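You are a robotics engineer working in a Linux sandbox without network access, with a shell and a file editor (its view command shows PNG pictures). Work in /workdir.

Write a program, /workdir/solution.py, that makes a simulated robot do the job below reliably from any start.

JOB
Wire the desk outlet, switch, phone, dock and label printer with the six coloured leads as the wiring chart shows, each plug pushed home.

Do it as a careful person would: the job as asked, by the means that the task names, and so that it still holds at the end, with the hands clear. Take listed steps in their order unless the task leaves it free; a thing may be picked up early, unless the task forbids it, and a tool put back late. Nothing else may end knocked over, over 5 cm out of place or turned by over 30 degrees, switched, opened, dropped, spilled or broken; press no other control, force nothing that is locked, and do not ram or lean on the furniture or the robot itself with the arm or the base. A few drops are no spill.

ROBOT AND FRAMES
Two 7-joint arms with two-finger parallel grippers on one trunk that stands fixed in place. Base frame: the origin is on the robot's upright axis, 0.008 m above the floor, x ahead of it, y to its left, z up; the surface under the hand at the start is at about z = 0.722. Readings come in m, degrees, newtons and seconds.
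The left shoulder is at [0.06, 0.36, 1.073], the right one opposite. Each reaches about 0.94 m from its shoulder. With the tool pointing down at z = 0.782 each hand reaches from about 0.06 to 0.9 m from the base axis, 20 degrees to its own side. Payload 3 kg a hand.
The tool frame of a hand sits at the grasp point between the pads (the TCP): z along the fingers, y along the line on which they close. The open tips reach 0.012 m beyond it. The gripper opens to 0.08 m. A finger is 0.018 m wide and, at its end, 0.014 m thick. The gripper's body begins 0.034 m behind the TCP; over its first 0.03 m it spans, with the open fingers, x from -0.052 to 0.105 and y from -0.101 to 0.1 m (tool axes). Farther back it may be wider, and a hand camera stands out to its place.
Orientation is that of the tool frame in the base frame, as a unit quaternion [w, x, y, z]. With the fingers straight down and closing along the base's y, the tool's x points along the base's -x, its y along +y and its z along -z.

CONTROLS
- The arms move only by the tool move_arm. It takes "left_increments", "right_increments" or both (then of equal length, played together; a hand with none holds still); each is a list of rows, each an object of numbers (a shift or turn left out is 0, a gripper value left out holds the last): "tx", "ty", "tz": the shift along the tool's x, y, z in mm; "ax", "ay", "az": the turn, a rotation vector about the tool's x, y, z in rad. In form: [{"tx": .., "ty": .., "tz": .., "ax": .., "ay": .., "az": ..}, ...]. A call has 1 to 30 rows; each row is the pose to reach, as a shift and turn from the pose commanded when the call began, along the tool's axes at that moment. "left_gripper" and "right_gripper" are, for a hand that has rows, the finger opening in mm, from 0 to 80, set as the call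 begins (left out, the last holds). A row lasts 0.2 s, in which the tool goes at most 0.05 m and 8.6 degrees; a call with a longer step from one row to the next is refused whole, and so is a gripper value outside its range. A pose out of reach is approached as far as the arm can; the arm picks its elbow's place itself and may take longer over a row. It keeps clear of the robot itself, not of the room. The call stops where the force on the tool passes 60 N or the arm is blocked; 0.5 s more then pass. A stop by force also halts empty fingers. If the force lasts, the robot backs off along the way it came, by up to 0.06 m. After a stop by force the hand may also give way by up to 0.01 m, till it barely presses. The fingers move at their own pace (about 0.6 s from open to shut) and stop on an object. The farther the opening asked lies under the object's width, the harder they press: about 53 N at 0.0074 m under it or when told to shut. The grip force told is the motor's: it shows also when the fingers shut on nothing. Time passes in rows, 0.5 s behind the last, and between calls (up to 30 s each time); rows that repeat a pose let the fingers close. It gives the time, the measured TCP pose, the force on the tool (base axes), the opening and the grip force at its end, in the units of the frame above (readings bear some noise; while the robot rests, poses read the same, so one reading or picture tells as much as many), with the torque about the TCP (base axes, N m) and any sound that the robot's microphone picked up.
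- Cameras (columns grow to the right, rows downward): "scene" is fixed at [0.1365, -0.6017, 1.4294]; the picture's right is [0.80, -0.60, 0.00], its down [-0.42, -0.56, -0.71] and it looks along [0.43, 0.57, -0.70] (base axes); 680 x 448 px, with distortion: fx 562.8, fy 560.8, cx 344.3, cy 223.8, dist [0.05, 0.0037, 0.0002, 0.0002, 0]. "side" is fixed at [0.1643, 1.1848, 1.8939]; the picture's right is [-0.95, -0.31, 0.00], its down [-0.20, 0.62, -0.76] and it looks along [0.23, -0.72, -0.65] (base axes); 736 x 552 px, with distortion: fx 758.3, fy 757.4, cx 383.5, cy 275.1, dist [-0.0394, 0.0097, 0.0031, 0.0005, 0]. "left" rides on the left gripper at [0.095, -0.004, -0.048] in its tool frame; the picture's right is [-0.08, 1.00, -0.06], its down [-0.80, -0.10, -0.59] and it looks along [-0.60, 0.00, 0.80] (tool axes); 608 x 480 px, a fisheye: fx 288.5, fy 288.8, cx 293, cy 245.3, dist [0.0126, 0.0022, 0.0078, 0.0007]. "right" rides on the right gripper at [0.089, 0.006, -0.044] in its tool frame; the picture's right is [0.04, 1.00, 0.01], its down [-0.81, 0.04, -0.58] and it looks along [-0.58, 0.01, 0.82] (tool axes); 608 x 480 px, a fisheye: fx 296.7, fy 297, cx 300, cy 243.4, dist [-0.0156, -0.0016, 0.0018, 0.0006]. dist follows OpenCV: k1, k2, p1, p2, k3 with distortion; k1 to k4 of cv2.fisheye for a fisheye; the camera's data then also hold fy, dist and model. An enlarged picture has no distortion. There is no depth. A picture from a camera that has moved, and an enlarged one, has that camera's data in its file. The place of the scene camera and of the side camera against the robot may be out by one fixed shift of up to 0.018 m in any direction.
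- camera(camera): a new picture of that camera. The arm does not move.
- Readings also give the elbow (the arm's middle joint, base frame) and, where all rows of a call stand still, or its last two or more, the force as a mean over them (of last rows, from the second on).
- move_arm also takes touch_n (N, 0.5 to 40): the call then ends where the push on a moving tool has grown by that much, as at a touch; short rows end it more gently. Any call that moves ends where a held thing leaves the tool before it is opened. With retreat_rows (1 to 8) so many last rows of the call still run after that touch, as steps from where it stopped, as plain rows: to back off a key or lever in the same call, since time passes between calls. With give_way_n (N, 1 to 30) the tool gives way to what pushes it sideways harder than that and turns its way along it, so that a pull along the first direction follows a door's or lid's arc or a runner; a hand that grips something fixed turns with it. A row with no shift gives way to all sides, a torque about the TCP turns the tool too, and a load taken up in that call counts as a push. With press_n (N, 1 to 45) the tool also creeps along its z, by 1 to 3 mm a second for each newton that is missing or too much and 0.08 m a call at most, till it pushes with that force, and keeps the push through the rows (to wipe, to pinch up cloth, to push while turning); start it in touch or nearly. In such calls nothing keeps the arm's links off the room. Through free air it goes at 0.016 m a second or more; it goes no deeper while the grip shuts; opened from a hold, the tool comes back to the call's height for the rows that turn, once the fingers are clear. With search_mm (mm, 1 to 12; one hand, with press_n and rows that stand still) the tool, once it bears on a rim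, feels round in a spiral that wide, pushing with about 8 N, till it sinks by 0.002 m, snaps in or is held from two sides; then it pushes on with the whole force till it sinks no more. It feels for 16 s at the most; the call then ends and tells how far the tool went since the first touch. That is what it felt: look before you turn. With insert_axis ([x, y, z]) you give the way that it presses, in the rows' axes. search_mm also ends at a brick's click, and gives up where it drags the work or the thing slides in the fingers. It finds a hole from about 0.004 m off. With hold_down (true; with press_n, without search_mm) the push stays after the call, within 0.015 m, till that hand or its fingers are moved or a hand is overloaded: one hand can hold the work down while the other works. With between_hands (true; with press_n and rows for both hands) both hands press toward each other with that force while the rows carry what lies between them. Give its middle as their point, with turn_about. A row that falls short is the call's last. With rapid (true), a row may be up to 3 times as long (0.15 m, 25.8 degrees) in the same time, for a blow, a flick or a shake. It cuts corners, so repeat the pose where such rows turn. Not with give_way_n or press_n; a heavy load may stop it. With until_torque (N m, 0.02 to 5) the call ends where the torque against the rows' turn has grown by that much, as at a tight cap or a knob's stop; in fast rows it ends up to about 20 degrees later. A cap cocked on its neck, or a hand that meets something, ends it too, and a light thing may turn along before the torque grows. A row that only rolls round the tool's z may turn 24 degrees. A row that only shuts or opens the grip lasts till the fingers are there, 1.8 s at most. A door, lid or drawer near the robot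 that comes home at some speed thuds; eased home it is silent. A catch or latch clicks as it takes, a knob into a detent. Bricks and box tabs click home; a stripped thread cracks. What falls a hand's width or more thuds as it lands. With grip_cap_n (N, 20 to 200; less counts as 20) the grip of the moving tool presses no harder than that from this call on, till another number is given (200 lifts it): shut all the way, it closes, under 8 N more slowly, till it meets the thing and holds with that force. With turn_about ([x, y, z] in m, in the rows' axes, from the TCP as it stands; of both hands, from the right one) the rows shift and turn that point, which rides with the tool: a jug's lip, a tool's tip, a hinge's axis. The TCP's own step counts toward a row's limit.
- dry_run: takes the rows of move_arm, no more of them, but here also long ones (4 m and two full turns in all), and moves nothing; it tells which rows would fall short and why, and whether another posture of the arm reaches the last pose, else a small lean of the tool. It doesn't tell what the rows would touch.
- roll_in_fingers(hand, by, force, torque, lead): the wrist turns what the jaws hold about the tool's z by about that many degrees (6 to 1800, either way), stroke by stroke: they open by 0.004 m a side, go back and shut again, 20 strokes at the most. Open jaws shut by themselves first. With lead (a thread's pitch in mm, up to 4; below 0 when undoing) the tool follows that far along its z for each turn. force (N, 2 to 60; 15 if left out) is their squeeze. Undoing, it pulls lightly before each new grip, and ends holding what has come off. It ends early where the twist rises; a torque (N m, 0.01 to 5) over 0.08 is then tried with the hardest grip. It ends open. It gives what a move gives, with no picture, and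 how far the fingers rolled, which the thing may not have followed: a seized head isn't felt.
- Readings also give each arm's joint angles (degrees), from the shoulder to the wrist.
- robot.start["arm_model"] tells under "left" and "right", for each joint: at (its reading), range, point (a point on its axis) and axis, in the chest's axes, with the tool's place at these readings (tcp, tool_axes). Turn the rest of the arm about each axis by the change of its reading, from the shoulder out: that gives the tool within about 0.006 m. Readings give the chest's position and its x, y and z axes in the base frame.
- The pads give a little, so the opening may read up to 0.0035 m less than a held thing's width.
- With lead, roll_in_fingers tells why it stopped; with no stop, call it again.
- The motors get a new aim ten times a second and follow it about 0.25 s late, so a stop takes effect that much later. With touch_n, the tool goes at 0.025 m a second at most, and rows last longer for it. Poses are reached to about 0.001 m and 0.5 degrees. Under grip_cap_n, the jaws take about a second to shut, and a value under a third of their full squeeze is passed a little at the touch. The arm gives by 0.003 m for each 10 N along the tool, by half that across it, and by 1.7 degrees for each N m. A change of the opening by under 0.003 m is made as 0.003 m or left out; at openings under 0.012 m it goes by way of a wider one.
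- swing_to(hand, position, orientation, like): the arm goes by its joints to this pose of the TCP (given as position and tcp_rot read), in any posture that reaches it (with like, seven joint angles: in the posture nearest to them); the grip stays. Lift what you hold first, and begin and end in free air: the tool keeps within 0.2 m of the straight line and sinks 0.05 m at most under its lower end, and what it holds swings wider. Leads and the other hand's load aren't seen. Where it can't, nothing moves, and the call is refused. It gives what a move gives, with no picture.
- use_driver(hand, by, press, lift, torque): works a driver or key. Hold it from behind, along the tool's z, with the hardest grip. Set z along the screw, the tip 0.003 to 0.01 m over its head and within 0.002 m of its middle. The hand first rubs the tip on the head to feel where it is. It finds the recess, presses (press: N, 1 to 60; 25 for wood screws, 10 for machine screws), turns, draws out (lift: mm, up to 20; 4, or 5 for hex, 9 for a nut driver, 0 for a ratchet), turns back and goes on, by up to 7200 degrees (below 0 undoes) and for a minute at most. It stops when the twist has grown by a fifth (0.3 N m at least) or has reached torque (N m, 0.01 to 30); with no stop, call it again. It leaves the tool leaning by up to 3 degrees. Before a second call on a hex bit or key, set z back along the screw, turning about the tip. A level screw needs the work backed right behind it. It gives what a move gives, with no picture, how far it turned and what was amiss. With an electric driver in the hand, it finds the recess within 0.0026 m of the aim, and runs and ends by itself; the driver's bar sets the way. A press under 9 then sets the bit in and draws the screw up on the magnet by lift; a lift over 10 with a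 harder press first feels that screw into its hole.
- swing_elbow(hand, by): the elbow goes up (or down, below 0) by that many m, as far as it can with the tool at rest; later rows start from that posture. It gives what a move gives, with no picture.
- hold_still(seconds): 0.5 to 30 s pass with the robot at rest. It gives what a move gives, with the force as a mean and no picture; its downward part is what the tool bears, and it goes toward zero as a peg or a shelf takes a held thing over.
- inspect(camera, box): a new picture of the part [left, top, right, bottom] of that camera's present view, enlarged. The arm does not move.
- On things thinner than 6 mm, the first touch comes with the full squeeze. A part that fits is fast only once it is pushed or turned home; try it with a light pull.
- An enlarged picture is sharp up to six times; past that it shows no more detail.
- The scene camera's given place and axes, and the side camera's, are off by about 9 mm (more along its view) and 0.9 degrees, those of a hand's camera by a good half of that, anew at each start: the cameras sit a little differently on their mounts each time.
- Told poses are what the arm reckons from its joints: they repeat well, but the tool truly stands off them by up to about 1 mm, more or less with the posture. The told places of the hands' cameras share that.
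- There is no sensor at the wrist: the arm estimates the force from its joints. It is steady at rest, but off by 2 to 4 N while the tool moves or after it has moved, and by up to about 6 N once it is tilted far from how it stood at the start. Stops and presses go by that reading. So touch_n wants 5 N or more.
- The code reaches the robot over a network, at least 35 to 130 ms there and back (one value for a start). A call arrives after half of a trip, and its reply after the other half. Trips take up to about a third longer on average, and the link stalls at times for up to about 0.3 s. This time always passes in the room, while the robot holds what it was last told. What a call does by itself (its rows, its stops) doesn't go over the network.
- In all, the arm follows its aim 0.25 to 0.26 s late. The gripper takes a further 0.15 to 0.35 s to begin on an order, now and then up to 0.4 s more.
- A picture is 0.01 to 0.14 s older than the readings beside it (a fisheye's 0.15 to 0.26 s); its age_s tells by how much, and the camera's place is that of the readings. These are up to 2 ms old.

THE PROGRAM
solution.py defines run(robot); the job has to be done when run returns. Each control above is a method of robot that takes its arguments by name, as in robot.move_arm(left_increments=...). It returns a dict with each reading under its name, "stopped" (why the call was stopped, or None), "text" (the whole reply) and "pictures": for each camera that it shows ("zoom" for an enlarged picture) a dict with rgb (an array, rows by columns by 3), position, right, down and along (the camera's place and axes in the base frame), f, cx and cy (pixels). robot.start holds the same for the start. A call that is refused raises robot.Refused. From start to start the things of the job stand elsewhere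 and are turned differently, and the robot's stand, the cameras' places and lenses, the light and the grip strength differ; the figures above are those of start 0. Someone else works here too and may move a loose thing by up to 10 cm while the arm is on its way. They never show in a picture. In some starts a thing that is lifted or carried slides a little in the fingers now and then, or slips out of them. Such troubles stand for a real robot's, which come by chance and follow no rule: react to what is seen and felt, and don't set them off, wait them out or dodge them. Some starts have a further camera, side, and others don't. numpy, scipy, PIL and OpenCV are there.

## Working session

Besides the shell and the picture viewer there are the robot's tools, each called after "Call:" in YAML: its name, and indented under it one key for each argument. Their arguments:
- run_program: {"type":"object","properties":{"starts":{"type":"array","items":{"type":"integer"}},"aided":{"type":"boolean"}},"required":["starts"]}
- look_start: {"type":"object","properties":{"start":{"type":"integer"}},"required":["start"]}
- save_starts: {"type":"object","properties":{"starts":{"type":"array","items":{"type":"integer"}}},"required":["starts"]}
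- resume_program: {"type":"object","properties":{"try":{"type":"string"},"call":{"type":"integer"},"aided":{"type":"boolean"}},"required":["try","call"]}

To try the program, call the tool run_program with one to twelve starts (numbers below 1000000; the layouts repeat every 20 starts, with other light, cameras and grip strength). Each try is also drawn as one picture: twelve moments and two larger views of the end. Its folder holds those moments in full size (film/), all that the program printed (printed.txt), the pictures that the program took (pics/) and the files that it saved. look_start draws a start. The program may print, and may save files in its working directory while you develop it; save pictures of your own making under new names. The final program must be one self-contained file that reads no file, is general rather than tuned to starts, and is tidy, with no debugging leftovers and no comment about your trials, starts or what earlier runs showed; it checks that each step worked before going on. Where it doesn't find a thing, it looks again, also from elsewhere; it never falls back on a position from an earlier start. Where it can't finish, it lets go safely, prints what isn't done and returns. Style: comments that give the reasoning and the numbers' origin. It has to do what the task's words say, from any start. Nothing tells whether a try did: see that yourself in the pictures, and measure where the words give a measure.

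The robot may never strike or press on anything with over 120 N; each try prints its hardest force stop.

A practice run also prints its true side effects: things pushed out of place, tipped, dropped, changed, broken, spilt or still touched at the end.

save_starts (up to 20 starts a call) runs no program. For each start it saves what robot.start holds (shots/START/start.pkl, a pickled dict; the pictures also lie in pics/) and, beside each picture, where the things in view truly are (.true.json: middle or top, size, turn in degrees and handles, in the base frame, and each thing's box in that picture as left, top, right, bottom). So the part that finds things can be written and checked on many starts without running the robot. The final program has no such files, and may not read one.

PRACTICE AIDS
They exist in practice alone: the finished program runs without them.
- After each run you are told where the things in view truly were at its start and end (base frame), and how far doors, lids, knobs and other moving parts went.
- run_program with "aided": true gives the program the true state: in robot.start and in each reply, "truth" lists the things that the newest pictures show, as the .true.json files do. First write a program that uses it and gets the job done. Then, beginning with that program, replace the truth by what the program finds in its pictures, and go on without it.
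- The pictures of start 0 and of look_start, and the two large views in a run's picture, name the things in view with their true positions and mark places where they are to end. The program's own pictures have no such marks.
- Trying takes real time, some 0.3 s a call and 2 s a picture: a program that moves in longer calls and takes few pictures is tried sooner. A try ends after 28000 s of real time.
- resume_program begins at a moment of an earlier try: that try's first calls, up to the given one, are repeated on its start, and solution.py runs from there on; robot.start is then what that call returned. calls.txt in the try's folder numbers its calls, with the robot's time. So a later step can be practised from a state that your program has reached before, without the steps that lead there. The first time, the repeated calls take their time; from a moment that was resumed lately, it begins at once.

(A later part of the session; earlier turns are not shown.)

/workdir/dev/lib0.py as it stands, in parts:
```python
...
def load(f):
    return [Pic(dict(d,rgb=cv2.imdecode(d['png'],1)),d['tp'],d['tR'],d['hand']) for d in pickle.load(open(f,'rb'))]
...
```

```bash
cd /workdir && cat src/n_wiring.py
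```

```text
# ------------------------------------------------------------------ watching the work

class Watcher(Desk):
    """Keeps track of the devices, of what is in their sockets and of the loose plugs.

    An `end` is a lead's socket, as (device name, port index)."""

    def __init__(self, robot):
        super().__init__(robot)
        # For each end that has its plug in it, how far that stands out.
        self.gaps = {}
        self.littered = np.zeros((0, 3))

    @property
    def colours(self):
        return {end: colour for colour, ends in self.wiring.items() for end in ends}

    def is_home(self, end):
        """A plug that hasn't passed its detent stands out by 2.5 mm and more."""
        return self.gaps.get(end, np.inf) < 1.2 * MM

    def seat(self, end, gap=0.0):
        """The pose of a plug in this socket."""
        return self.devices[end[0]].socket(end[1]) @ Pose([-BODY / 2 * self.scale * MM - gap, 0, 0])

    def seated(self, but=None):
        return [Plug(self.colours[end], 1.0, self.seat(end, gap)) for end, gap in self.gaps.items() if end != but]

    def solids(self, but=None):
        """What the hand must not meet: desk, devices, what stands on them or holds them, seated plugs."""
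        boxes = [(self.row, (-600, 400, -1000, 700, -50, 0))]
        for device in self.devices.values():
            width, depth, height = np.array(device.model[:3]) * self.scale
            boxes.append((device.pose, (0, depth, -width / 2, width / 2, 0, height)))
            boxes.append((device.pose, np.array(EXTRAS.get(device.name, SCREW_TAB)) * self.scale))
        return Boxes(boxes + [(plug.pose, (-18, 13, -8, 8, -7, 7)) for plug in self.seated(but)])

    def nearer_hand(self, *points):
        axes = tool_axes(self.row.yaw, 8)
        return min(self.hands, key=lambda hand: max(hand.stretch(Pose(point, axes)) for point in points))

    def view_from(self, hand, point, radius, distance, yaw, elevation):
        """A picture from as near this side and steepness as the arm reaches."""
        for flatter in range(0, 41, 5):
            pose = hand.viewpoint(point, distance, self.row.yaw + yaw, elevation - flatter * elevation / 80,
                                  min(72 - elevation, 5) + flatter)
            if hand.stretch(pose) < 0.69:
                break
        self.travel(hand, pose, grip=0.08)
        return hand.look(point, radius)

    def measure(self, hand, device):
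        """A device's pose as this hand sees it from close by, and what is in its sockets."""
        for _ in range(3):
            front = device.at(0, 0, 42)
            views = [self.view_from(hand, front, 0.088, 0.19, wrap(device.pose.yaw - self.row.yaw) + yaw, 50)
                     for yaw in (-25, 25)]
            if device.search(views[0], 0.02, 9):
                sightings = [device.sight(view, face) for view in views for face in (device.top, device.front)]
                if all(marks for _, _, marks in sightings[::2]) and device.fit(sightings) < 0.6 * MM:
                    break
            device.pose = Pose([*device.pose.p[:2], self.level], device.pose.R)
            self.locate(hand, device)
        else:
            raise Stuck(f"the {device.name.lower()} could not be measured")
        device.seen_by = hand
        found = []
        for end in [end for end in self.colours if end[0] == device.name]:
            score, pose = max((fit_plug(views, self.colours[end], self.scale, self.seat(end, gap * MM),
                                        (2.5, 0.5, 0.8, 3, 3, 2), bands=(1.5, 1.0, 0.6), nose=False) for gap in (0, 4, 8)),
                              key=lambda fit: fit[0])
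            off = self.seat(end).local(pose.p)
            self.gaps.pop(end, None)
            if score > GOOD_FIT and norm(off[1:]) < 4 * MM:
                self.gaps[end] = -off[0]
            found += [end[1], score, off / MM]
        trace("measure", device.name, hand.name, self.row.local(device.pose.p) / MM, wrap(device.pose.yaw - self.row.yaw), *found, views=views, desk=self, name=device.name)

    def overview(self):
        """By colour, what look like loose plugs from above, the likeliest first."""
        plugs = {colour: [] for end, colour in self.colours.items() if end not in self.gaps}
        littered, views = [], []
        # The leads lie within 0.42 m to either side of the row's middle.
        for y in sorted((0.14, -0.14, -0.42), reverse=self.active is self.left):
            middle = self.row([-0.14, y, 7 * MM])
            view = self.view_from(self.nearer_hand(middle), middle, 0.19, 0.33, 0, 84)
            sheet = Sheet.level(middle, self.row.yaw, 0.36, 0.32, 1.25 * MM)
            for colour in plugs:
                plugs[colour] += [plug for plug in guess_plugs(view, sheet, colour, self.scale) if not any(
                    norm(np.cross(other.pose.p - view.pose.p, unit(plug.pose.p - view.pose.p))) < 9 * MM
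                    for other in self.seated())]
            maps = likeness_at(view, middle)
            cords = np.max([maps.get(colour + " cord", maps[colour]) for colour in LEADS], 0)
            littered.append(sheet.points()[view.flatten(sheet, cords, cv2.BORDER_CONSTANT) > 0.6])
            views.append(view)
        self.littered, solids = np.concatenate(littered), self.solids()
        for colour, found in plugs.items():
            plugs[colour] = []
            for plug in sorted(found, key=lambda plug: -plug.score):
                if (solids.depth_of(plug.pose.p[None]) < 0
                        and all(norm(plug.pose.p - other.pose.p) > 11 * MM for other in plugs[colour])):
                    plugs[colour].append(plug)
        trace("scan", views=views, plugs=[plug for found in plugs.values() for plug in found[:3]], desk=self)
        return plugs

    def study(self, hand, point):
        """The loose plugs and all cords round a point, from three close views."""
        views = [self.view_from(hand, point, 0.08, 0.23, yaw, elevation) for yaw, elevation in ((-50, 54), (0, 84), (50, 54))]
        views.insert(0, views.pop(1))
        middle, seated, solids = np.r_[point[:2], self.level + 7 * MM], self.seated(), self.solids()
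        plugs = find_plugs(views, Sheet.level(middle, self.row.yaw, 0.19, 0.19, 1.25 * MM), LEADS, self.scale, self.level)
        plugs = [plug for plug in plugs if solids.depth_of(plug.pose.p[None]) < 0]
        cords = carve_cords(views, Sheet.level(middle, self.row.yaw, 0.14, 0.14, MM), plugs + seated, self.scale, self.level)
        cords = {colour: points[solids.depth_of(points + 2 * MM * UP) < -3 * MM] for colour, points in cords.items()}
        trace("study", views=views, plugs=plugs, cords=cords, point=point, desk=self)
        return plugs, cords

    def clutter(self, plugs, cords):
        return np.concatenate([*cords.values(), *(part for plug in plugs for part in plug_points(plug, self.scale))])

    def free_place(self, end):
        """The pose for a plug on the emptiest patch of desk before a socket."""
        across = self.row.local(self.seat(end).p)[1]
        places = box_points([-0.19, max(across - 0.1, -0.5), 7 * MM], [-0.09, min(across + 0.1, 0.2), 7 * MM], 0.01)
        room = cKDTree(np.r_[self.littered, [[9, 9, 9]]]).query(self.row(places), 6)[0][:, -1]
        return self.row @ Pose(places[np.argmax(np.minimum(room, 0.035) - 0.1 * abs(places[:, 1] - across))])


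# ------------------------------------------------------------------ the wiring

class Wirer(Watcher):
    """Takes the plugs to their sockets, one after the other."""

    def __init__(self, robot):
        super().__init__(robot)
        # The plugs, as they lay, with which something has gone wrong.
        self.setbacks = []

    def back_up(self, device):
        """The phone and the printer slide more easily than a plug goes in, so the rail behind them
        has to hold them: two fingers ease them square against it. True if that had to be done."""
        if not device.model.loose or device.backed_at and np.all(
                abs(device.backed_at.twist_to(device.pose)[[0, 5]]) < [3 * MM, np.radians(2)]):
            return False
        hand = self.nearer_hand(device.pose.p)
        # The finger tips stay above plugs that may be in the sockets.
        fingers = Pose([-13 * MM, 0, max(device.model.height * self.scale * MM - 12 * MM, 54 * MM)], tool_axes(0, 15))
        # The phone belongs between switch and dock, the printer beyond the dock.
        beside = (("DOCK", 1), ("SWITCH", -1)) if device.name == "PHONE" else (("DOCK", -1.5), ("DOCK", -1))
        slot = [self.row.local(self.devices[name].at(0, side * (MODELS[name].width + device.model.width + 8) / 2, 0))[1]
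                for name, side in beside]
        self.measure(hand, device)
        for _ in range(6):
            before = device.pose
            across = np.clip(self.row.local(device.at(device.model.depth / 2, 0, 0))[1], *slot)
            square = self.row @ Pose([(RAIL - device.model.depth) * self.scale * MM, across, 0])
            if self.travel(hand, before @ Pose([-8 * MM, 0, 0]) @ fingers, grip=device.model.width * 0.55 * MM):
                free = hand.move(square @ fingers, square @ Pose([15 * MM, 0, 0]) @ fingers, step=2.5 * MM, touch_n=15, loaded=True)
                trace("pushed", device.name, free, hand.force)
                device.pose = Pose([*(hand.pose @ fingers.inverse()).p[:2], before.p[2]], turn("z", heading(-hand.pose.ahead)))
                hand.move(hand.aim.shifted(-0.01 * device.pose.ahead), step=0.01)
            self.measure(hand, device)
            left_over = device.pose.twist_to(square)
            if abs(left_over[0]) < 4 * MM and abs(left_over[5]) < np.radians(1.5) or norm(device.pose.p - before.p) < MM:
                break
        device.backed_at = device.pose
        return True

    # -------------------------------------------------------------- handling

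    def take(self, hand, grasp, width):
        """Go down from over a grasp and shut; True if something of this width is in the fingers."""
        if not hand.move(grasp.pose, step=4 * MM, rest=2, touch_n=9):
            trace("touched", hand.pose.local(grasp.pose.p) / MM, hand.force)
            if norm(hand.pose.p - grasp.pose.p) > 4 * MM:
                self.let_go(hand, grasp.opening)
                return False
            hand.move(hand.aim @ Pose([0, 0, -MM]))
        hand.move(rest=3, grip=0.0, loaded=True)
        trace("gripped", hand.opening / MM, width / MM, hand.force)
        # The pads give by about 1 mm; a cord caught beside a plug adds 3 mm.
        if abs(hand.opening + MM - width) > (1.4 * MM if width > 2 * CORD * MM else 3 * MM):
            self.let_go(hand, grasp.opening)
            return False
        return True

    def let_go(self, hand, opening):
        hand.move(rest=3, grip=opening, loaded=True)
        hand.move(hand.aim @ Pose([0, 0, -0.045]), step=0.01)

    def pick(self, hand, plug, grasp):
        """The plug's pose in the tool's frame, or None if it isn't in the fingers."""
        if not self.travel(hand, grasp.pose @ Pose([0, 0, -0.04]), grip=grasp.opening):
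            return None
        pose, width, _ = upright(plug, self.scale)
        view = hand.look(pose.p, 0.04)
        score, now = fit_plug([view], plug.colour, self.scale, plug.pose, (2, 2, 0.3, 2, 1, 4))
        moved = pose.local(now.p)
        trace("hover", score, moved / MM, views=[view], plugs=[plug._replace(pose=now, score=score)], desk=self)
        if score < 0.4 or abs(moved[0]) > 4 * MM or abs(moved[1]) > 3 * MM:
            return None
        if not self.take(hand, grasp._replace(pose=grasp.pose.shifted(pose.R[:, 1] * moved[1])), width):
            return None
        return as_gripped(hand.pose, pose)

    def carry(self, hand, goal, *first):
        """Take what is held over the other plugs and clear of the devices to a pose."""
        solids, start = self.solids(), (hand.aim, *first)[-1] @ Pose([0, 0, -0.02])
        for height in self.level + np.arange(0.06, 0.14, 0.01):
            high = [pose.shifted(UP * max(height - pose.p[2], 0)) for pose in (start, goal)]
            twist = high[0].twist_to(high[1])
            if all(hand_boxes(high[0].nudged(twist * part), 0.04).gap_to(solids) > 6 * MM for part in np.linspace(0, 1, 20)):
                break
        arrived = hand.move(*first, start, *high, goal, step=5 * MM, rest=3, touch_n=12)
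        trace("carried", arrived, hand.force, hand.opening / MM, hand.reading["stopped"])
        return arrived

    def put_down(self, hand, held, end):
        """Lay what is held on a free patch of the desk."""
        if hand.opening > MM:
            # The plug is to point at the devices, as far as the wrist allows.
            wrist = heading(-hand.aim.ahead) - wrap((hand.aim @ held).yaw - self.row.yaw)
            place = self.free_place(end) @ Pose(R=turn("z", np.clip(wrist, -90, 90) - wrist))
            if not self.carry(hand, place @ held.inverse(), hand.aim.shifted(-0.02 * self.row.ahead)):
                hand.move(Pose([*hand.aim.p[:2], self.level + 0.02], hand.aim.R), step=4 * MM, touch_n=8)
        self.let_go(hand, hand.opening + 10 * MM)

    def draw_out(self, hand, plug, end, plugs, cords):
        """Pull a plug that the fingers can't get at into the open by its cord."""
        clutter, solids = self.clutter(plugs, cords), self.solids()
        cord = follow_cord(cords[plug.colour], plug.pose @ Pose([-(BODY / 2 + BOOT + 2) * self.scale * MM, 0, 0], turn("z", 180)))
        pinch = plan_pinch(hand, cord, self.level, solids, clutter)
        if not pinch or pinch.crowding > 1.5:
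            plugs, cords = self.study(hand, cord[-1]([0.03, 0, 0]))
            cord += follow_cord(cords[plug.colour], cord[-1])[1:]
            pinch = plan_pinch(hand, cord[:-3] or cord, self.level, solids, np.r_[clutter, self.clutter(plugs, cords)])
        trace("pinch", len(cord), pinch and (pinch.cost, pinch.crowding), cord=cord, pinch=pinch)
        if (pinch and self.travel(hand, pinch.pose @ Pose([0, 0, -0.04]), grip=pinch.opening)
                and self.take(hand, pinch, (CORD + 1) * MM)):
            spot = min(cord, key=lambda spot: norm((spot.p - pinch.pose.p)[:2]))
            away = unit(unit(spot.ahead * [1, 1, 0]) - self.row.ahead)
            hand.move(hand.aim.shifted(0.03 * away + 6 * MM * UP), step=4 * MM, touch_n=10)
            along = heading(-hand.aim.ahead * np.sign(hand.aim.ahead @ spot.ahead))
            lead = Pose(pinch.pose([0, 0, 4 * MM]), turn("z", along)) @ Pose([min(norm(spot.p - plug.pose.p), 0.06), 0, 0])
            self.put_down(hand, pinch.pose.inverse() @ lead, end)

    # -------------------------------------------------------------- plugging in

    def present(self, hand, colour, held, end, *first):
        """Bring the held plug's nose before its socket; gives its pose in the hand and its seat as seen there."""
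        device, seat = self.devices[end[0]], self.seat(end)
        nose = SHAPES[LEADS[colour]].nose * self.scale * MM
        # Low enough for the camera to look over the plug at the whole mouth.
        eye, gap = held.local(hand.mount.p), nose + 22 * MM
        drop = min((eye[2] - 7 * MM) / (BODY / 2 * MM - eye[0]) * gap - 15 * MM, 0)
        if not self.carry(hand, seat @ Pose([-gap, 0, drop]) @ held.inverse(), *first):
            return None
        view = hand.look(hand.pose(held([0.01, 0, 0.004])), 0.028)
        score, seen = fit_held(view, hand.pose, colour, self.scale, held)
        trace("held", score, views=[view], plugs=[Plug(colour, score, hand.pose @ seen)], desk=self, tool=hand.pose, held=held)
        held = seen
        mouth = device.sight(view, device.front)[2].get(len(device.across) + end[1])
        if mouth is not None:
            socket = device.socket(end[1])
            eye, ray = socket.local(view.pose.p), view.rays(mouth) @ socket.R
            seat = seat @ Pose((eye - ray * eye[0] / ray[0]) * [0, 1, 0.5])
            trace("mouth", (eye - ray * eye[0] / ray[0]) / MM)
        if score < 0.3 or hand_boxes(seat @ held.inverse(), hand.opening).gap_to(self.solids(end)) < -MM:
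            return None
        # The joints' friction leaves the hand half a millimetre off its aim, which is trimmed on the way.
        trim = np.zeros(3)
        for gap in nose + np.array([9, 5, 2]) * MM:
            if not hand.move(seat @ Pose(trim - [gap, 0, 0]) @ held.inverse(), step=2.5 * MM, rest=3, touch_n=10):
                break
            trim -= 0.8 * seat.local((hand.pose @ held)([BODY / 2 * MM + nose, 0, 0])) * [0, 1, 1]
        return (held, seat) if seat.local((hand.pose @ held).p)[0] > -nose - 6 * MM else None

    def push_home(self, hand, colour, held, seat):
        """Push the plug in; True if it is far enough in to be let go."""
        nose, snaps = SHAPES[LEADS[colour]].nose * self.scale * MM, hand.snaps

        def gap():
            return -seat.local((hand.pose @ held).p)[0]

        def push(newtons):
            # The arm gives by 0.3 mm for each newton.
            way = gap() + (0.3 * newtons + 5) * MM
            free = hand.move(hand.aim.shifted(way * seat.ahead), step=MM, touch_n=newtons, loaded=True)
            trace("push", newtons, free, seat.local((hand.pose @ held).p) / MM, (hand.pose.p - hand.aim.p) @ seat.R / MM, hand.force @ seat.R, hand.snaps - snaps)

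        def feel(newtons):
            hand.move(rest=5, press_n=newtons, search_mm=4, insert_axis=list(seat.ahead @ hand.aim.R), loaded=True)
            hand.aim, hand.aim_samples = hand.pose, 0
            trace("search", newtons, seat.local((hand.pose @ held).p) / MM, hand.force @ seat.R, hand.snaps - snaps, hand.reading["stopped"])

        # A nose that has found the mouth slides half way in under 10 N; the detent takes up to 30 N.
        push(10)
        if gap() > nose - 4 * MM:
            feel(20)
            if gap() > nose - 2 * MM:
                return False
        for newtons in (28, 40):
            # Following the socket's sideways pull keeps the nose from binding.
            hand.move(Pose(hand.pose.p, hand.aim.R), loaded=True)
            push(newtons)
            if hand.snaps > snaps or gap() < MM:
                return True
        if gap() > 2.5 * MM:
            feel(44)
        return gap() < nose / 2

    def plug_in(self, hand, plug, end, grasp, covered):
        """Take a plug to its socket and push it home, or else lay it down again."""
        held = self.pick(hand, plug, grasp)
        if not held:
            return
        # A cord that lies over the nose would be carried along, so the plug first backs out from under it.
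        first = [hand.aim.shifted(-0.025 * (hand.aim @ held).ahead * [1, 1, 0] + 3 * MM * UP)] if covered else []
        ready = (held, self.seat(end)) if end in self.gaps else self.present(hand, plug.colour, held, end, *first)
        if ready and self.push_home(hand, plug.colour, *ready):
            view = hand.look(hand.pose(held([0.01, 0, 0.004])), 0.028)
            trace("pushed", views=[view], plugs=[Plug(plug.colour, 0, hand.pose @ ready[0])], desk=self, tool=hand.pose, held=ready[0])
            self.let_go(hand, hand.opening + 9 * MM)
        else:
            self.put_down(hand, held, end)
        self.measure(hand, self.devices[end[0]])

    # -------------------------------------------------------------- the order of work

    def troubles(self, plug):
        return sum(other.colour == plug.colour and norm((other.pose.p - plug.pose.p)[:2]) < 0.015 for other in self.setbacks)

    def choices(self, found):
        """(cost, plug, end) for what could be done next."""
        for end in self.gaps:
            if not self.is_home(end):
                plug = Plug(self.colours[end], 1.0, self.seat(end, self.gaps[end]))
                yield 4 * self.troubles(plug) - 5, plug, end
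        loose = {}
        for colour, plugs in found.items():
            ends = [end for end in self.wiring[colour] if end not in self.gaps]
            loose[colour] = ends, sorted(plugs, key=lambda plug: 0.05 * self.troubles(plug) - plug.score)[:len(ends)]
        for ends, plugs in loose.values():
            if len(plugs) == 2:
                # The lead's left plug goes to its left socket, or the cord would be twisted.
                left = np.cross(UP, plugs[0].pose.ahead + plugs[1].pose.ahead + self.row.ahead)
                plugs = sorted(plugs, key=lambda plug: -plug.pose.p @ left)
            for side, plug, end in zip((1, -1), plugs, ends):
                seat = self.seat(end)
                cost = 4 * self.troubles(plug) + 40 * max(0.62 - plug.score, 0) + len(ends) + 4 * (len(ends) - len(plugs))
                for other in (other for _, others in loose.values() for other in others if other is not plug):
                    x, y, _ = seat.local(other.pose.p)
                    # A plug that lies before the socket would end under this one or its cord.
                    cost += 4 * ramp(x, -0.16, -0.06) * ramp(abs(y), 0.05, 0.025)
                    # Of a lead's two plugs that one goes first which needn't pass the other.
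                    cost += 5 * (other.colour == plug.colour) * ramp(side * y, -0.03, 0.01)
                yield cost + 3 * norm(plug.pose.p - seat.p), plug, end

    def attempt(self, rough, end):
        """Deal with one plug; False if nothing was touched, so that the overview still holds."""
        device, troubles = self.devices[end[0]], self.troubles(rough)
        hand = self.nearer_hand(rough.pose.p, self.seat(end).p)
        if device.seen_by is not hand or device.model.loose or end in self.gaps:
            self.measure(hand, device)
        if self.back_up(device) or self.is_home(end):
            return True
        self.setbacks.append(rough)
        plugs, cords = self.study(hand, rough.pose.p)
        mine = [plug for plug in plugs if plug.colour == rough.colour and norm((plug.pose.p - rough.pose.p)[:2]) < 0.02]
        if end in self.gaps:
            mine = [rough._replace(pose=self.seat(end, self.gaps[end]))]
        if not mine:
            return rough.score > 0.62
        plug = min(mine, key=lambda plug: norm(plug.pose.p - rough.pose.p))
        clutter = self.clutter([other for other in plugs if other is not plug], cords)
        x, y, z = upright(plug, self.scale)[0].local(clutter).T
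        covered = np.sum((x > 0) & (x < 0.028) & (abs(y) < 0.01) & (z > 5 * MM)) > 20
        clutter = clutter[(np.hypot(y, z) > 6 * MM) & (np.hypot(x, y) < 0.05)]
        grasp = plan_grasp(hand, plug, self.scale, self.seat(end), self.solids(end), clutter)
        trace("plan", plug.colour, end, hand.name, self.row.local(plug.pose.p) / MM, covered, plug=plug, grasp=grasp, clutter=clutter, desk=self)
        # Fingers nudge aside what is a little in their way; a worse place may clear as other leads go.
        if grasp and (end in self.gaps or grasp.crowding < (2, 3.5, 1, -1)[troubles % 4]):
            self.plug_in(hand, plug, end, grasp, covered)
        elif troubles and end not in self.gaps:
            self.draw_out(hand, plug, end, plugs, cords)
        else:
            return False
        return True

    def wire(self):
        for device in self.devices.values():
            self.back_up(device)
        found = None
        for _ in range(60):
            if all(map(self.is_home, self.colours)):
                for device in self.devices.values():
                    self.measure(self.nearer_hand(device.pose.p), device)
                if all(map(self.is_home, self.colours)):
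                    return
            found = found or self.overview()
            choices = list(self.choices(found))
            if not choices:
                raise Stuck("a plug was not found")
            cost, plug, end = min(choices, key=lambda choice: choice[0])
            trace("CHOSE", plug.colour, end, cost)
            if self.attempt(plug, end):
                found = None
            trace("RESULT", plug.colour, end, self.is_home(end))


def trace(*args, **kept):
    pass
```

```bash
cd /workdir; cat dev/rec.py dev/build.sh dev/m_all.py dev/resume.sh dev/sum.py; ls runs dev
```

```text
import sys, sol, pickle, os, cv2, numpy as np, copyreg, time, glob, functools
np.set_printoptions(precision=4,suppress=True,linewidth=170)
def _mkview(d,png,p,R):
    v=sol.View(dict(d,rgb=cv2.imdecode(png,1))); v.pose=sol.Pose(p,R); return v
def _redview(v):
    if not hasattr(v,'png'): v.png=cv2.imencode('.png',v.rgb)[1]
    return _mkview,({k:x for k,x in v.shot.items() if k!='rgb'},v.png,v.pose.p,v.pose.R)
copyreg.pickle(sol.View,_redview)
_devs={}
def _mkdev(name,pose,scale):
    import copy
    if name not in _devs: _devs[name]=sol.Device(name)
    d=object.__new__(sol.Device); d.__dict__.update(_devs[name].__dict__); d.pose,d.scale=pose,scale; return d
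copyreg.pickle(sol.Device,lambda d:(_mkdev,(d.name,d.pose,d.scale)))
def _state(o): return {k:v for k,v in o.__dict__.items() if k not in('robot','lens','reading','views')}
sol.Hand.__getstate__=_state; sol.Desk.__getstate__=_state
_n=[0]
def keep(tag,**kw):
    os.makedirs('keep',exist_ok=True); _n[0]+=1
    pickle.dump(kw,open(f'keep/{_n[0]:03d}_{tag}.pkl','wb')); return _n[0]
def kept(pattern): 
    for f in sorted(glob.glob('/workdir/runs/'+pattern)): yield f,pickle.load(open(f,'rb'))
sys.tracebacklimit=6
def log(*a):
    with open('log.txt','a') as f: print(*a,file=f)
def ypr(p,frame=None):
    R=p.R if frame is None else frame.R.T@p.R
    return np.round(sol.Rotation.from_matrix(R).as_euler('ZYX',degrees=True),1)
def draw_fit(v,colour,scale,pose,crop=0.035,size=240,label='',nose=True,spacing=0.0014):
    P=sol.outline(v,sol.plug_parts(colour,scale),pose,spacing,nose)[0]
    c=v.project(pose.p); k=size/2/(crop/v.pixel_at(pose.p))
    M=np.array([[-k,0,size/2+k*c[0]],[0,-k,size/2+k*c[1]]])
    im=cv2.warpAffine(v.rgb[...,::-1].copy(),M,(size,size),flags=cv2.INTER_LINEAR)
    im=np.clip(im*(200/max(np.percentile(im,98),1)),0,255).astype(np.uint8)
    for u in v.project(pose(P)): cv2.circle(im,np.rint((M@np.r_[u,1])*16).astype(int),14,(255,0,255),-1,cv2.LINE_AA,4)
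    cv2.putText(im,label,(2,12),0,0.42,(0,255,255),1)
    return im
_t0=time.time(); ROBOT=[None]; NCALL=[0]
def _fmt(a):
    if isinstance(a,np.ndarray): return '['+' '.join('%.1f'%v for v in a.ravel())+']'
    if isinstance(a,tuple) and a and isinstance(a[0],float): return _fmt(np.array(a))
    if isinstance(a,float): return '%.2f'%a
    return str(a)
def trace(tag,*a,**k):
    extra=''
    if k: extra='#%d'%keep(tag,**k)
    if tag=='plan':
        g=k['grasp']; extra+=' ypr'+_fmt(ypr(k['plug'].pose,k['desk'].row))
        if g: H=sol.as_gripped(g.pose,sol.upright(k['plug'],1)[0]); G=H.inverse(); extra+=' cost %.1f crowd %.1f lean %.0f grip%s open %.0f stance%s'%(g.cost,g.crowding,np.degrees(np.arcsin(G.R[0,2])),_fmt(G.p*1000),g.opening*1000,_fmt(ypr(g.pose@H,k['desk'].row)))
        else: extra+=' NO GRASP'
    if tag in('scan','study'): extra+=' '+' '.join('%s%.2f%s'%(p.colour[:3],p.score,np.rint(k['desk'].row.local(p.pose.p)*1000).astype(int).tolist()) for p in k['plugs']).replace(', ',',')
    log('%d|%ds'%(NCALL[0],time.time()-_t0),tag,*map(_fmt,a),extra)
class Counted:
    def __init__(s,r): s.r=r
    def __getattr__(s,n):
        f=getattr(s.r,n)
        if n in('start','Refused'): return f
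        def g(**k):
            NCALL[0]+=1; r=f(**k); t=r.get('text','')
            odd=[l for l in t.splitlines() if not l.startswith(('time_s','left_','right_','chest','heard: snap','picture')) and l.strip() and 'joints allow' not in l]
            if n=='move_arm':
                h='left' if 'left_increments' in k else 'right'
                with open('moves.txt','a') as o: print(NCALL[0],h,len(k[h+'_increments']),{a:b for a,b in k.items() if 'incr' not in a and 'axis' not in a},r[h+'_position'],r[h+'_ft_force'],r[h+'_opening'],r[h+'_grip_force'],r[h+'_joint angles'],odd,file=o)
            return r
        return g
def pic(path,fix=np.zeros(6)):
    import json
    d=json.load(open(path[:-4]+'.json')); d['rgb']=cv2.imread(path)[...,::-1].copy(); return sol.View(d,fix)

class Enough(Exception): pass
def restore(robot,run,call,results=99):
    import re
    n=[int(m[1]) for l in open(f'/workdir/runs/{run}/log.txt') for m in [re.search(r'#(\d+)',l)] if m and int(l.split('|')[0])<=call and l.split()[1] not in('pinch',)][-1]
    w=next(kept(f'{run}/keep/{n:03d}_*'))[1]['desk']; R=Counted(robot); NCALL[0]=call
    new=sol.Wirer(R)
    for h,o in zip(new.hands,w.hands): h.fix=o.fix
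    for k,v in w.__dict__.items():
        if k not in('left','right','hands','active'): setattr(new,k,v)
    for d in new.devices.values(): d.seen_by=None
    count=[0]
    def tr(tag,*a,**k):
        trace(tag,*a,**k); count[0]+=tag=='RESULT'
        if count[0]>=results: raise sol.Stuck('enough')
    sol.trace=tr
    return new
#!/bin/bash
# build.sh            -> final single file solution.py
# build.sh main.py    -> dev solution.py importing a snapshot of sol.py + rec.py, with main.py's run()
cd /workdir; cat src/*.py > dev/sol.py
python3 -c "import ast;ast.parse(open('dev/sol.py').read())" || exit 1
if [ -n "$1" ]; then
  h=$(cat dev/sol.py dev/rec.py | md5sum | cut -c1-8); mkdir -p dev/snap/$h; cp dev/sol.py dev/rec.py dev/snap/$h/
  (echo "import sys; sys.path.insert(0,'/workdir/dev/snap/$h')"; echo "import sol, rec; from sol import *; from rec import *"; cat "$1") > solution.py
else cp dev/sol.py solution.py; fi
def run(robot):
    sol.trace=rec.trace
    w=Wirer(Counted(robot))
    try:
        w.survey(); rec.trace('survey',w.scale,desk=w)
        w.wire()
    except Stuck as e: print('STUCK',e)
    rec.trace('end',desk=w)
    for h in w.hands: w.park(h)
    print('home',sum(map(w.is_home,w.colours)),'attempts',len(w.setbacks))
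#!/bin/bash
# resume.sh RUN CALL [max results] [keep setbacks 0/1] -> dev solution.py for resume_program
cat > /workdir/dev/m_resume.py <<P
def run(robot):
    w=restore(robot,'$1',$2,${3:-99})
    if not ${4:-0}: w.setbacks=[]
    try: w.wire()
    except Stuck as e: print('STUCK',e)
    print('home',sum(map(w.is_home,w.colours)))
P
/workdir/dev/build.sh dev/m_resume.py
import sys,re
args=sys.argv[1:]; only='-f' in args; args=[a for a in args if a!='-f']
for run in args:
    print('==',run); cur=[]; last=None; rep=0
    for l in open(f'/workdir/runs/{run}/log.txt'):
        w=l.split()
        if len(w)<2: continue
        B=re.findall(r'\[[^\]]*\]',l); t=w[1]
        if t=='CHOSE': cur=[w[0].split('|')[0],re.sub(r"[(',)]",'',w[2][:3]+' '+w[3][:6]+w[4])]; port=w[4][0]
        elif t=='study': cur.append(w[2])
        elif t=='plan': cur.append(re.sub(r'\.\d','',B[0]+B[1]).replace(' ',',')+('cov ' if 'True' in l else '')+''.join(re.findall(r'crowd \S+ lean \S+|NO GRASP',l)).replace('crowd ','c').replace(' lean ','l'))
        elif t=='hover' and float(w[2])<0.55: cur.append('HOVER'+w[2])
        elif t=='gripped' and abs(float(w[2])+1-float(w[3]))>1: cur.append('GRIP%s/%s'%(w[2],w[3]))
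        elif t=='fits' and float(w[9])>float(w[2])+0.12: cur.append('SLIP'+B[1])
        elif t=='held': cur.append('h'+w[2]+w[-1])
        elif t=='push': cur.append('%s:%s%s'%(w[2],B[0][1:].split()[0],'*' if w[-1]!='0' else ''))
        elif t=='search': cur.append('S'+w[2]+':'+B[0][1:].split()[0])
        elif t=='touched': cur.append('TOUCH'+B[0].split()[-1][:-1])
        elif t=='pinch': cur.append('PINCH'+' '.join(w[2:5]))
        elif t=='carried' and w[2]=='False': cur.append('CARRYSTOP')
        elif t=='backed' and cur: cur.append('BACK')
        elif t=='measure' and cur and any(':' in c for c in cur):
            m=re.search(r' %s (\S+) \[(\S+)'%port,l); cur.append('=>%s(%s)'%(m[2],m[1]))
        elif t=='RESULT':
            key=(cur[1],len(cur)); rep=rep+1 if key==last else 0; last=key
            if rep<2 and not(only and w[-1]=='True' and not re.search('SLIP|S20|S44|STOP',' '.join(cur))): print(*cur,'' if w[-1]=='True' else 'X')
            cur=[]
dev:
__pycache__
bias.py
build.sh
cal0.pkl
cal1.py
dev0.pkl
dev0b.pkl
fits.py
lib0.py
m_all.py
m_resume.py
m_survey.py
meas1.py
meas2.py
meas3.py
meas4.py
meas5.py
mont.py
old_plugs1.py
rec.py
resume.sh
show.py
snap
sol.py
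sum.py
t1.py
t10.py
t11.py
t2.py
t3.py
t4.py
t5.py
t6.py
t7.py
t8.py
t9.py

runs:
002_start0
003_start0
004_start0
005_start0
006_start0
007_start0
008_start0
009_start0
009_start1
009_start2
009_start3
010_start10
010_start11
010_start4
010_start5
010_start6
010_start7
010_start8
010_start9
011_start0
011_start1
011_start7
012_start12
012_start13
012_start14
012_start15
012_start16
012_start17
012_start18
012_start19
013_start19
014_start19
015_start12
016_start18
```

```bash
cd /workdir && cat dev/t11.py; for s in 13 15 16; do echo == $s; cat runs/012_start$s/printed.txt | tail -5; cut -c1-200 runs/012_start$s/moves.txt | tail -16; done; python3 dev/sum.py 012_start14 012_start18 012_start19 | cut -c1-220
```

```text
import sys; sys.path.insert(0,'/workdir/dev')
from rec import *; from sol import *; import sol
sp=sol.search_print; last=[]
def spy(*a): r=sp(*a); last.append(r); return r
sol.search_print=spy
for r in sys.argv[1:]:
    fs=sorted(glob.glob(f'runs/{r}/pics/*zoom.png')); V=[pic(f) for f in fs]; d=Device('SWITCH')
    v=V[-11]; ray=v.rays(np.array([304,304.])); p=v.pose.p+ray*(0.777-v.pose.p[2])/ray[2]; d.pose=Pose(p-[0.02,0,0.0554]); sc=(0.94,0.97,1,1.03,1.06)
    print(r,d.search(v,0.03,15,sc),d.pose.p,d.pose.yaw)
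    out=[]
    for v in V[-10:]:
        ok=d.search(v,0.02,3,sc); out.append('%.2f/%.2f/%.2f/%d'%(last[-2][0],last[-1][0],last[-1][3],len(d.sight(v,d.top)[2]) if ok else -1))
    print(*out)
== 13
Traceback (most recent call last):
  File "/workdir/dev/snap/25b7abe2/sol.py", line 1105, in colours
    return {end: colour for colour, ends in self.wiring.items() for end in ends}
                                            ^^^^^^^^^^^^^^^^^
AttributeError: 'NoneType' object has no attribute 'items'
== 15
Traceback (most recent call last):
  File "/workdir/dev/snap/25b7abe2/sol.py", line 1105, in colours
    return {end: colour for colour, ends in self.wiring.items() for end in ends}
                                            ^^^^^^^^^^^^^^^^^
AttributeError: 'NoneType' object has no attribute 'items'
== 16
Traceback (most recent call last):
  File "/workdir/dev/snap/25b7abe2/sol.py", line 1105, in colours
    return {end: colour for colour, ends in self.wiring.items() for end in ends}
                                            ^^^^^^^^^^^^^^^^^
AttributeError: 'NoneType' object has no attribute 'items'
== 012_start14
112 whi PRIN0 #9 [-55,-353,4][48,1,0]c0.0l22 GRIP24.70/16.86 X
138 gre PHON1 #14 [-120,-36,4][33,-0,-4]cov c1.6l8 SLIP[6.7 -0.6 -1.6 4.6 -3.3 0.4] h0.66#17 10:-4.5 28:-0.1 =>-5.5(0.86) X
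179 gre PHON1 #22 [-14,-147,27][0,0,0]c0.0l8 10:-5.5 28:-5.0 40:-4.8 S44:-1.2 =>-1.2(0.82) 
216 yel SWIT1 #29 [-78,-6,5][22,1,1]c0.0l8 h0.74#32 10:-2.2 28:-0.0* =>0.1(0.86) 
255 blu SWIT2 #36 [-111,-214,6][-3,0,0]c0.1l8 h0.64#39 10:0.0* 28:-0.0* =>0.2(0.72) 
292 blu PHON0 #44 [-57,-251,5][-54,0,2]c0.0l22 TOUCH9.8 X
316 gre PHON1 #49 [-10,-149,27][-0,0,0]c0.0l8 10:-1.2 28:0.1 =>-0.0(0.82) 
350 yel OUTL0 #56 [-135,73,6][32,1,-1]c0.0l8 h0.69#59 10:-6.1 28:-0.2* =>0.2(0.83) 
390 bla SWIT0 #63 [-140,115,5][-12,0,2]c3.8l9 X
397 bla OUTL1 #65 [-144,198,5][14,-0,-1]c0.0l8 h0.54#68 10:-6.7 S20:-4.3 28:-0.1* =>-0.4(0.80) 
433 bla SWIT0 #72 [-133,86,4][-52,-0,4]c0.0l8 h0.54#75 10:-0.7* 28:-0.7* =>0.0(0.74) 
469 blu PHON0 #80 [-57,-250,5][-55,0,3]c0.0l21 SLIP[8.6 -0.4 0.2 -1.7 -1.8 0.3] h0.70#83 10:-1.8 28:4.4* =>-0.4(0.82) 
509 whi PRIN0 #88 [-55,-353,4][48,1,1]c0.0l22 GRIP25.10/16.86 X
535 red PHON2 #93 [-187,-365,6][-4,2,1]c0.0l8 h0.67#96 10:-6.3 28:-0.3* =>0.0(0.78) 
576 red DOCK0 #101 [-230,-428,5][-84,1,4]c0.0l8 h0.66#104 10:-3.6 28:0.1* =>-0.3(0.81) 
617 gre DOCK1 #108 [-40,-220,4][-28,0,4]c1.8l14 SLIP[8.7 -1.1 -0.5 -2.9 -1.7 0.1] h0.53#111 10:-3.9 28:-0.4 =>-4.3(0.83) X
653 gre DOCK1 #116 [-17,-335,27][-0,0,0]c0.0l8 10:-4.3 28:-3.2 40:-1.6 =>-1.6(0.82) X
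689 gre DOCK1 #123 [-15,-335,27][-0,0,0]c0.0l8 10:-1.7 28:0.3* =>-0.0(0.84) 
723 whi PRIN0 #130 [-51,-354,4][54,1,0]cov c0.1l22 h0.47#133 10:-12.1 S20:-4.3 28:-3.9* =>-0.6(0.81) 
764 whi DOCK2 #137 [-77,-291,4][58,1,0]cov c2.1l15 X
771 whi DOCK2 #139 [-77,-291,4][58,1,0]cov c2.1l22 HOVER0.44 CARRYSTOP CARRYSTOP X
799 whi DOCK2 #144 X
806 whi DOCK2 #145 X
== 012_start18
105 yel OUTL0 #8 [-39,97,6][13,0,1]c0.0l15 h0.57#11 10:-4.7 28:0.5* =>0.1(0.88) 
144 red PHON2 #16 [-146,-416,6][32,0,0]c3.1l8 X
154 yel SWIT1 #19 [-35,37,6][-38,-0,0]c0.0l22 h0.76#22 10:0.0* 28:0.1* =>0.1(0.90) 
194 bla SWIT0 #26 [-132,132,5][-10,0,2]c5.0l8 X
201 gre DOCK1 #29 [-63,-109,5][-5,0,-1]c0.0l8 h0.45#32 10:-5.3 28:0.1* =>0.2(0.82) 
242 blu SWIT2 #36 [-123,-204,6][39,0,-1]c3.7l8 X
248 gre PHON1 #39 [-90,-111,4][70,-0,-0]c0.2l22 h0.65#42 10:-5.7 28:-0.3* =>-0.0(0.82) 
287 bla SWIT0 #46 [-132,132,5][-10,0,-2]c4.7l0 PINCH12 [0.6 0.0] GRIP1.20/5.00 X
312 bla OUTL1 #50 [-162,164,5][17,0,-2]c0.0l8 h0.51#53 10:-6.7 S20:-5.4 28:-0.8* =>-0.4(0.71) 
349 bla SWIT0 #57 [-153,7,5][-64,0,4]c0.2l8 h0.48#60 10:-4.5 28:0.1* =>-0.1(0.65) 
385 whi PRIN0 #65 [-86,-371,5][25,0,-1]c0.0l22 h0.55#68 10:-4.9 28:-0.9* =>-0.4(0.81) 
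424 whi DOCK2 #72 [-109,-320,5][49,0,-0]c2.3l22 X
431 whi DOCK2 #74 [-109,-320,5][49,0,0]c3.6l22 PINCH17 [0.1 0.0] TOUCH2.1 CARRYSTOP X
456 whi DOCK2 #78 [-72,-350,5][32,0,0]cov c0.2l22 h0.74#81 10:-9.4 S20:-0.6 28:-0.7* =>-0.5(0.83) 
493 blu SWIT2 #85 [-123,-204,6][39,-0,-0]cov c7.1l8 #87 PINCH39 [2.0 0.0] GRIP1.80/5.00 CARRYSTOP X
525 blu SWIT2 #90 [-153,-73,6][-7,0,1]c0.0l8 h0.65#93 10:0.1* 28:0.1* =>-0.1(0.77) 
561 blu PHON0 #98 [-155,-226,5][-41,0,1]c0.0l8 TOUCH11.5 X
586 blu PHON0 #103 [-152,-229,5][-71,0,0]c0.1l8 h0.68#106 10:-5.0 28:0.7* =>-0.1(0.81) 
627 red PHON2 #111 [-140,-413,6][33,-0,-1]c0.0l8 h0.66#114 10:-11.0 S20:-0.5 28:-0.6* =>-0.4(0.78) 
== 012_start19
150 whi PRIN0 #13 [-101,-385,3][2,0,2]c0.0l22 HOVER0.50 SLIP[-2.1 -0.5 -0.0 -2.6 -1.1 0.1] h0.69#16 10:-6.8 S20:-4.6 28:-3.7 40:-3.7 S44:-2.0 =>-1.2(0.81) 
194 whi DOCK2 #21 [-89,-319,3][32,0,-0]c0.0l15 h0.73#24 10:-9.9 S20:-3.7 28:-3.7 40:-3.6 S44:-3.0 =>-1.9(0.82) X
238 whi DOCK2 #29 [-15,-374,26][0,0,0]c0.0l15 10:-1.8 28:-0.5* =>-0.5(0.85) 
272 yel OUTL0 #36 [-85,40,5][-22,0,2]c3.4l8 X
282 bla OUTL1 #38 [-191,132,4][-9,0,3]c0.0l8 h0.47#41 10:-6.1 S20:-2.8 28:-0.7* =>-0.4(0.74) 
319 gre DOCK1 #45 [-123,-209,3][-36,0,3]c0.0l22 h0.57#48 10:-5.9 28:0.1* =>0.1(0.84) 
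355 yel SWIT1 #53 [-98,16,6][-7,-0,1]c0.7l8 SLIP[5.5 -0.7 -0.2 -1.3 0.1 -0.0] h0.72#56 10:1.5* 28:1.4* =>0.2(0.88) 
394 yel OUTL0 #60 [-64,49,5][-9,0,2]c0.0l8 h0.67#63 10:-5.7 28:0.1* =>0.2(0.80) 
431 bla SWIT0 #67 [-125,-23,5][-21,2,-2]c0.0l8 h0.51#70 10:-0.5* 28:-0.4* =>0.1(0.67) 
467 blu SWIT2 #74 [-49,-154,6][-1,0,1]c0.0l8 h0.72#77 10:-11.7 S20:-1.0 28:-1.0* =>-0.0(0.73) 
504 blu PHON0 #82 [-63,-236,5][-13,0,2]c0.0l8 h0.65#85 10:-5.8 28:0.2* =>0.1(0.79) 
544 gre PHON1 #90 [-102,-71,5][79,8,-0]cov c0.0l8 X
563 red PHON2 #94 [-129,-364,6][-34,5,-0]c1.8l8 X
582 gre PHON1 #98 [-102,-71,6][79,8,-2]cov c0.0l8 X
601 red PHON2 #102 [-129,-364,6][-34,5,-2]c2.0l8 X
620 red DOCK0 #105 [-199,-420,4][-52,0,3]c0.0l8 h0.65#108 10:-5.0 28:0.4* =>-0.4(0.83) 
656 gre PHON1 #113 [-102,-71,5][79,8,0]cov c0.0l8 X
674 red PHON2 #117 [-126,-362,7][-35,6,-3]c1.4l8 #119 PINCH64 [3.3 0.0] GRIP0.00/5.00 X
705 gre PHON1 #123 [-101,-71,6][77,6,-1]cov c0.0l8 PINCH13 [0.1 0.0] X
724 red PHON2 #128 [-119,-368,4][-58,0,0]c0.0l22 #130 PINCH64 [3.3 1.4] GRIP0.00/5.00 X
754 gre PHON1 #134 [-101,-70,5][77,7,0]cov c0.0l8 X
772 gre PHON1 #138 X
783 gre PHON1 #140 X
803 red PHON2 #144 [-119,-370,5][-66,0,0]c0.1l22 h0.74#147 10:-6.3 28:-0.4* =>0.1(0.79) 
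844 gre PHON1 #152 [-100,-71,5][77,3,-12]cov c0.0l8 X
862 gre PHON1 #156 X
873 gre PHON1 #158 X
923 gre PHON1 #168 [-100,-71,5][77,5,1]cov c0.1l15 X
941 gre PHON1 #172 X
952 gre PHON1 #174 [-100,-71,5][77,5,-6]cov c0.0l8 PINCH11 [0.1 0.0] X
970 gre PHON1 #179 X
981 gre PHON1 #181 X
1041 gre PHON1 #193 [-100,-71,5][77,5,-1]cov c0.0l8 X
1059 gre PHON1 #197 X
1070 gre PHON1 #199 X
1110 gre PHON1 #207 [-100,-71,5][77,4,-8]cov c0.0l8 X
1128 gre PHON1 #211 X
1139 gre PHON1 #213 X
1179 gre PHON1 #221 [-100,-71,5][77,6,-0]cov c0.0l8 X
1197 gre PHON1 #225 X
1208 gre PHON1 #227 X
1228 gre PHON1 #231 [-100,-71,5][77,5,-0]cov c0.0l8 PINCH11 [0.1 0.0] X
1246 gre PHON1 #236 Xcut: runs/012_start13/moves.txt: No such file or directory
cut: runs/012_start15/moves.txt: No such file or directory
cut: runs/012_start16/moves.txt: No such file or directory
```

```bash
cd /workdir && python3 - <<'E' 2>&1 | tail -30
import json,glob,numpy as np
for s in range(20):
    f=glob.glob(f'shots/{s}/pics/*scene.true.json')
    d=json.load(open(f[0]))
    if s==0: print(str(d)[:1500])
E
ls runs/012_start14
```

```text
{'time_s': 0.0, 'things': [{'name': 'yellow lead', 'centre': [0.457, 0.127, 0.725], 'corners': [[0.387, 0.126, 0.724], [0.412, 0.081, 0.724], [0.555, 0.134, 0.729], [0.523, 0.18, 0.729]], 'top_z': 0.729, 'box': [203, 179, 282, 235]}, {'name': 'yellow plug', 'centre': [0.544, 0.187, 0.729], 'size': [0.016, 0.014, 0.049], 'yaw': -74.0, 'tilt': 90, 'foot_top_z': [0.722, 0.736], 'box': [253, 165, 274, 181]}, {'name': 'yellow plug', 'centre': [0.577, 0.142, 0.729], 'size': [0.016, 0.014, 0.049], 'yaw': -71.0, 'tilt': 90, 'foot_top_z': [0.722, 0.736], 'box': [281, 171, 299, 187]}, {'name': 'black lead', 'centre': [0.368, 0.246, 0.72], 'corners': [[0.308, 0.254, 0.709], [0.32, 0.198, 0.715], [0.473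, 0.251, 0.728], [0.425, 0.295, 0.728]], 'top_z': 0.728, 'box': [135, 167, 215, 224]}, {'name': 'black plug', 'centre': [0.446, 0.298, 0.728], 'size': [0.013, 0.012, 0.046], 'yaw': -82.0, 'tilt': 90, 'foot_top_z': [0.722, 0.734], 'box': [182, 158, 202, 169]}, {'name': 'black plug', 'centre': [0.494, 0.255, 0.728], 'size': [0.013, 0.012, 0.046], 'yaw': -79.0, 'tilt': 90, 'foot_top_z': [0.722, 0.734], 'box': [215, 160, 233, 172]}, {'name': 'blue lead', 'centre': [0.459, -0.116, 0.725], 'corners': [[0.392, -0.096, 0.724], [0.401, -0.141, 0.724], [0.551, -0.155, 0.729], [0.541, -0.068, 0.729]], 'top_z': 0.729, 'box': [270, 249, 373, 321]}, {'name': 'blue plug', 'centre': [0.563, -0.064, 0.729], 'size': [0.016, 0.014, 0.049], 'yaw': -79.0, 'tilt': 90, 'foot_top_z': [0.722, 0.736], 'box': [335, 
calls.txt
film
film.png
keep
log.txt
pics
printed.txt
solution.py
```

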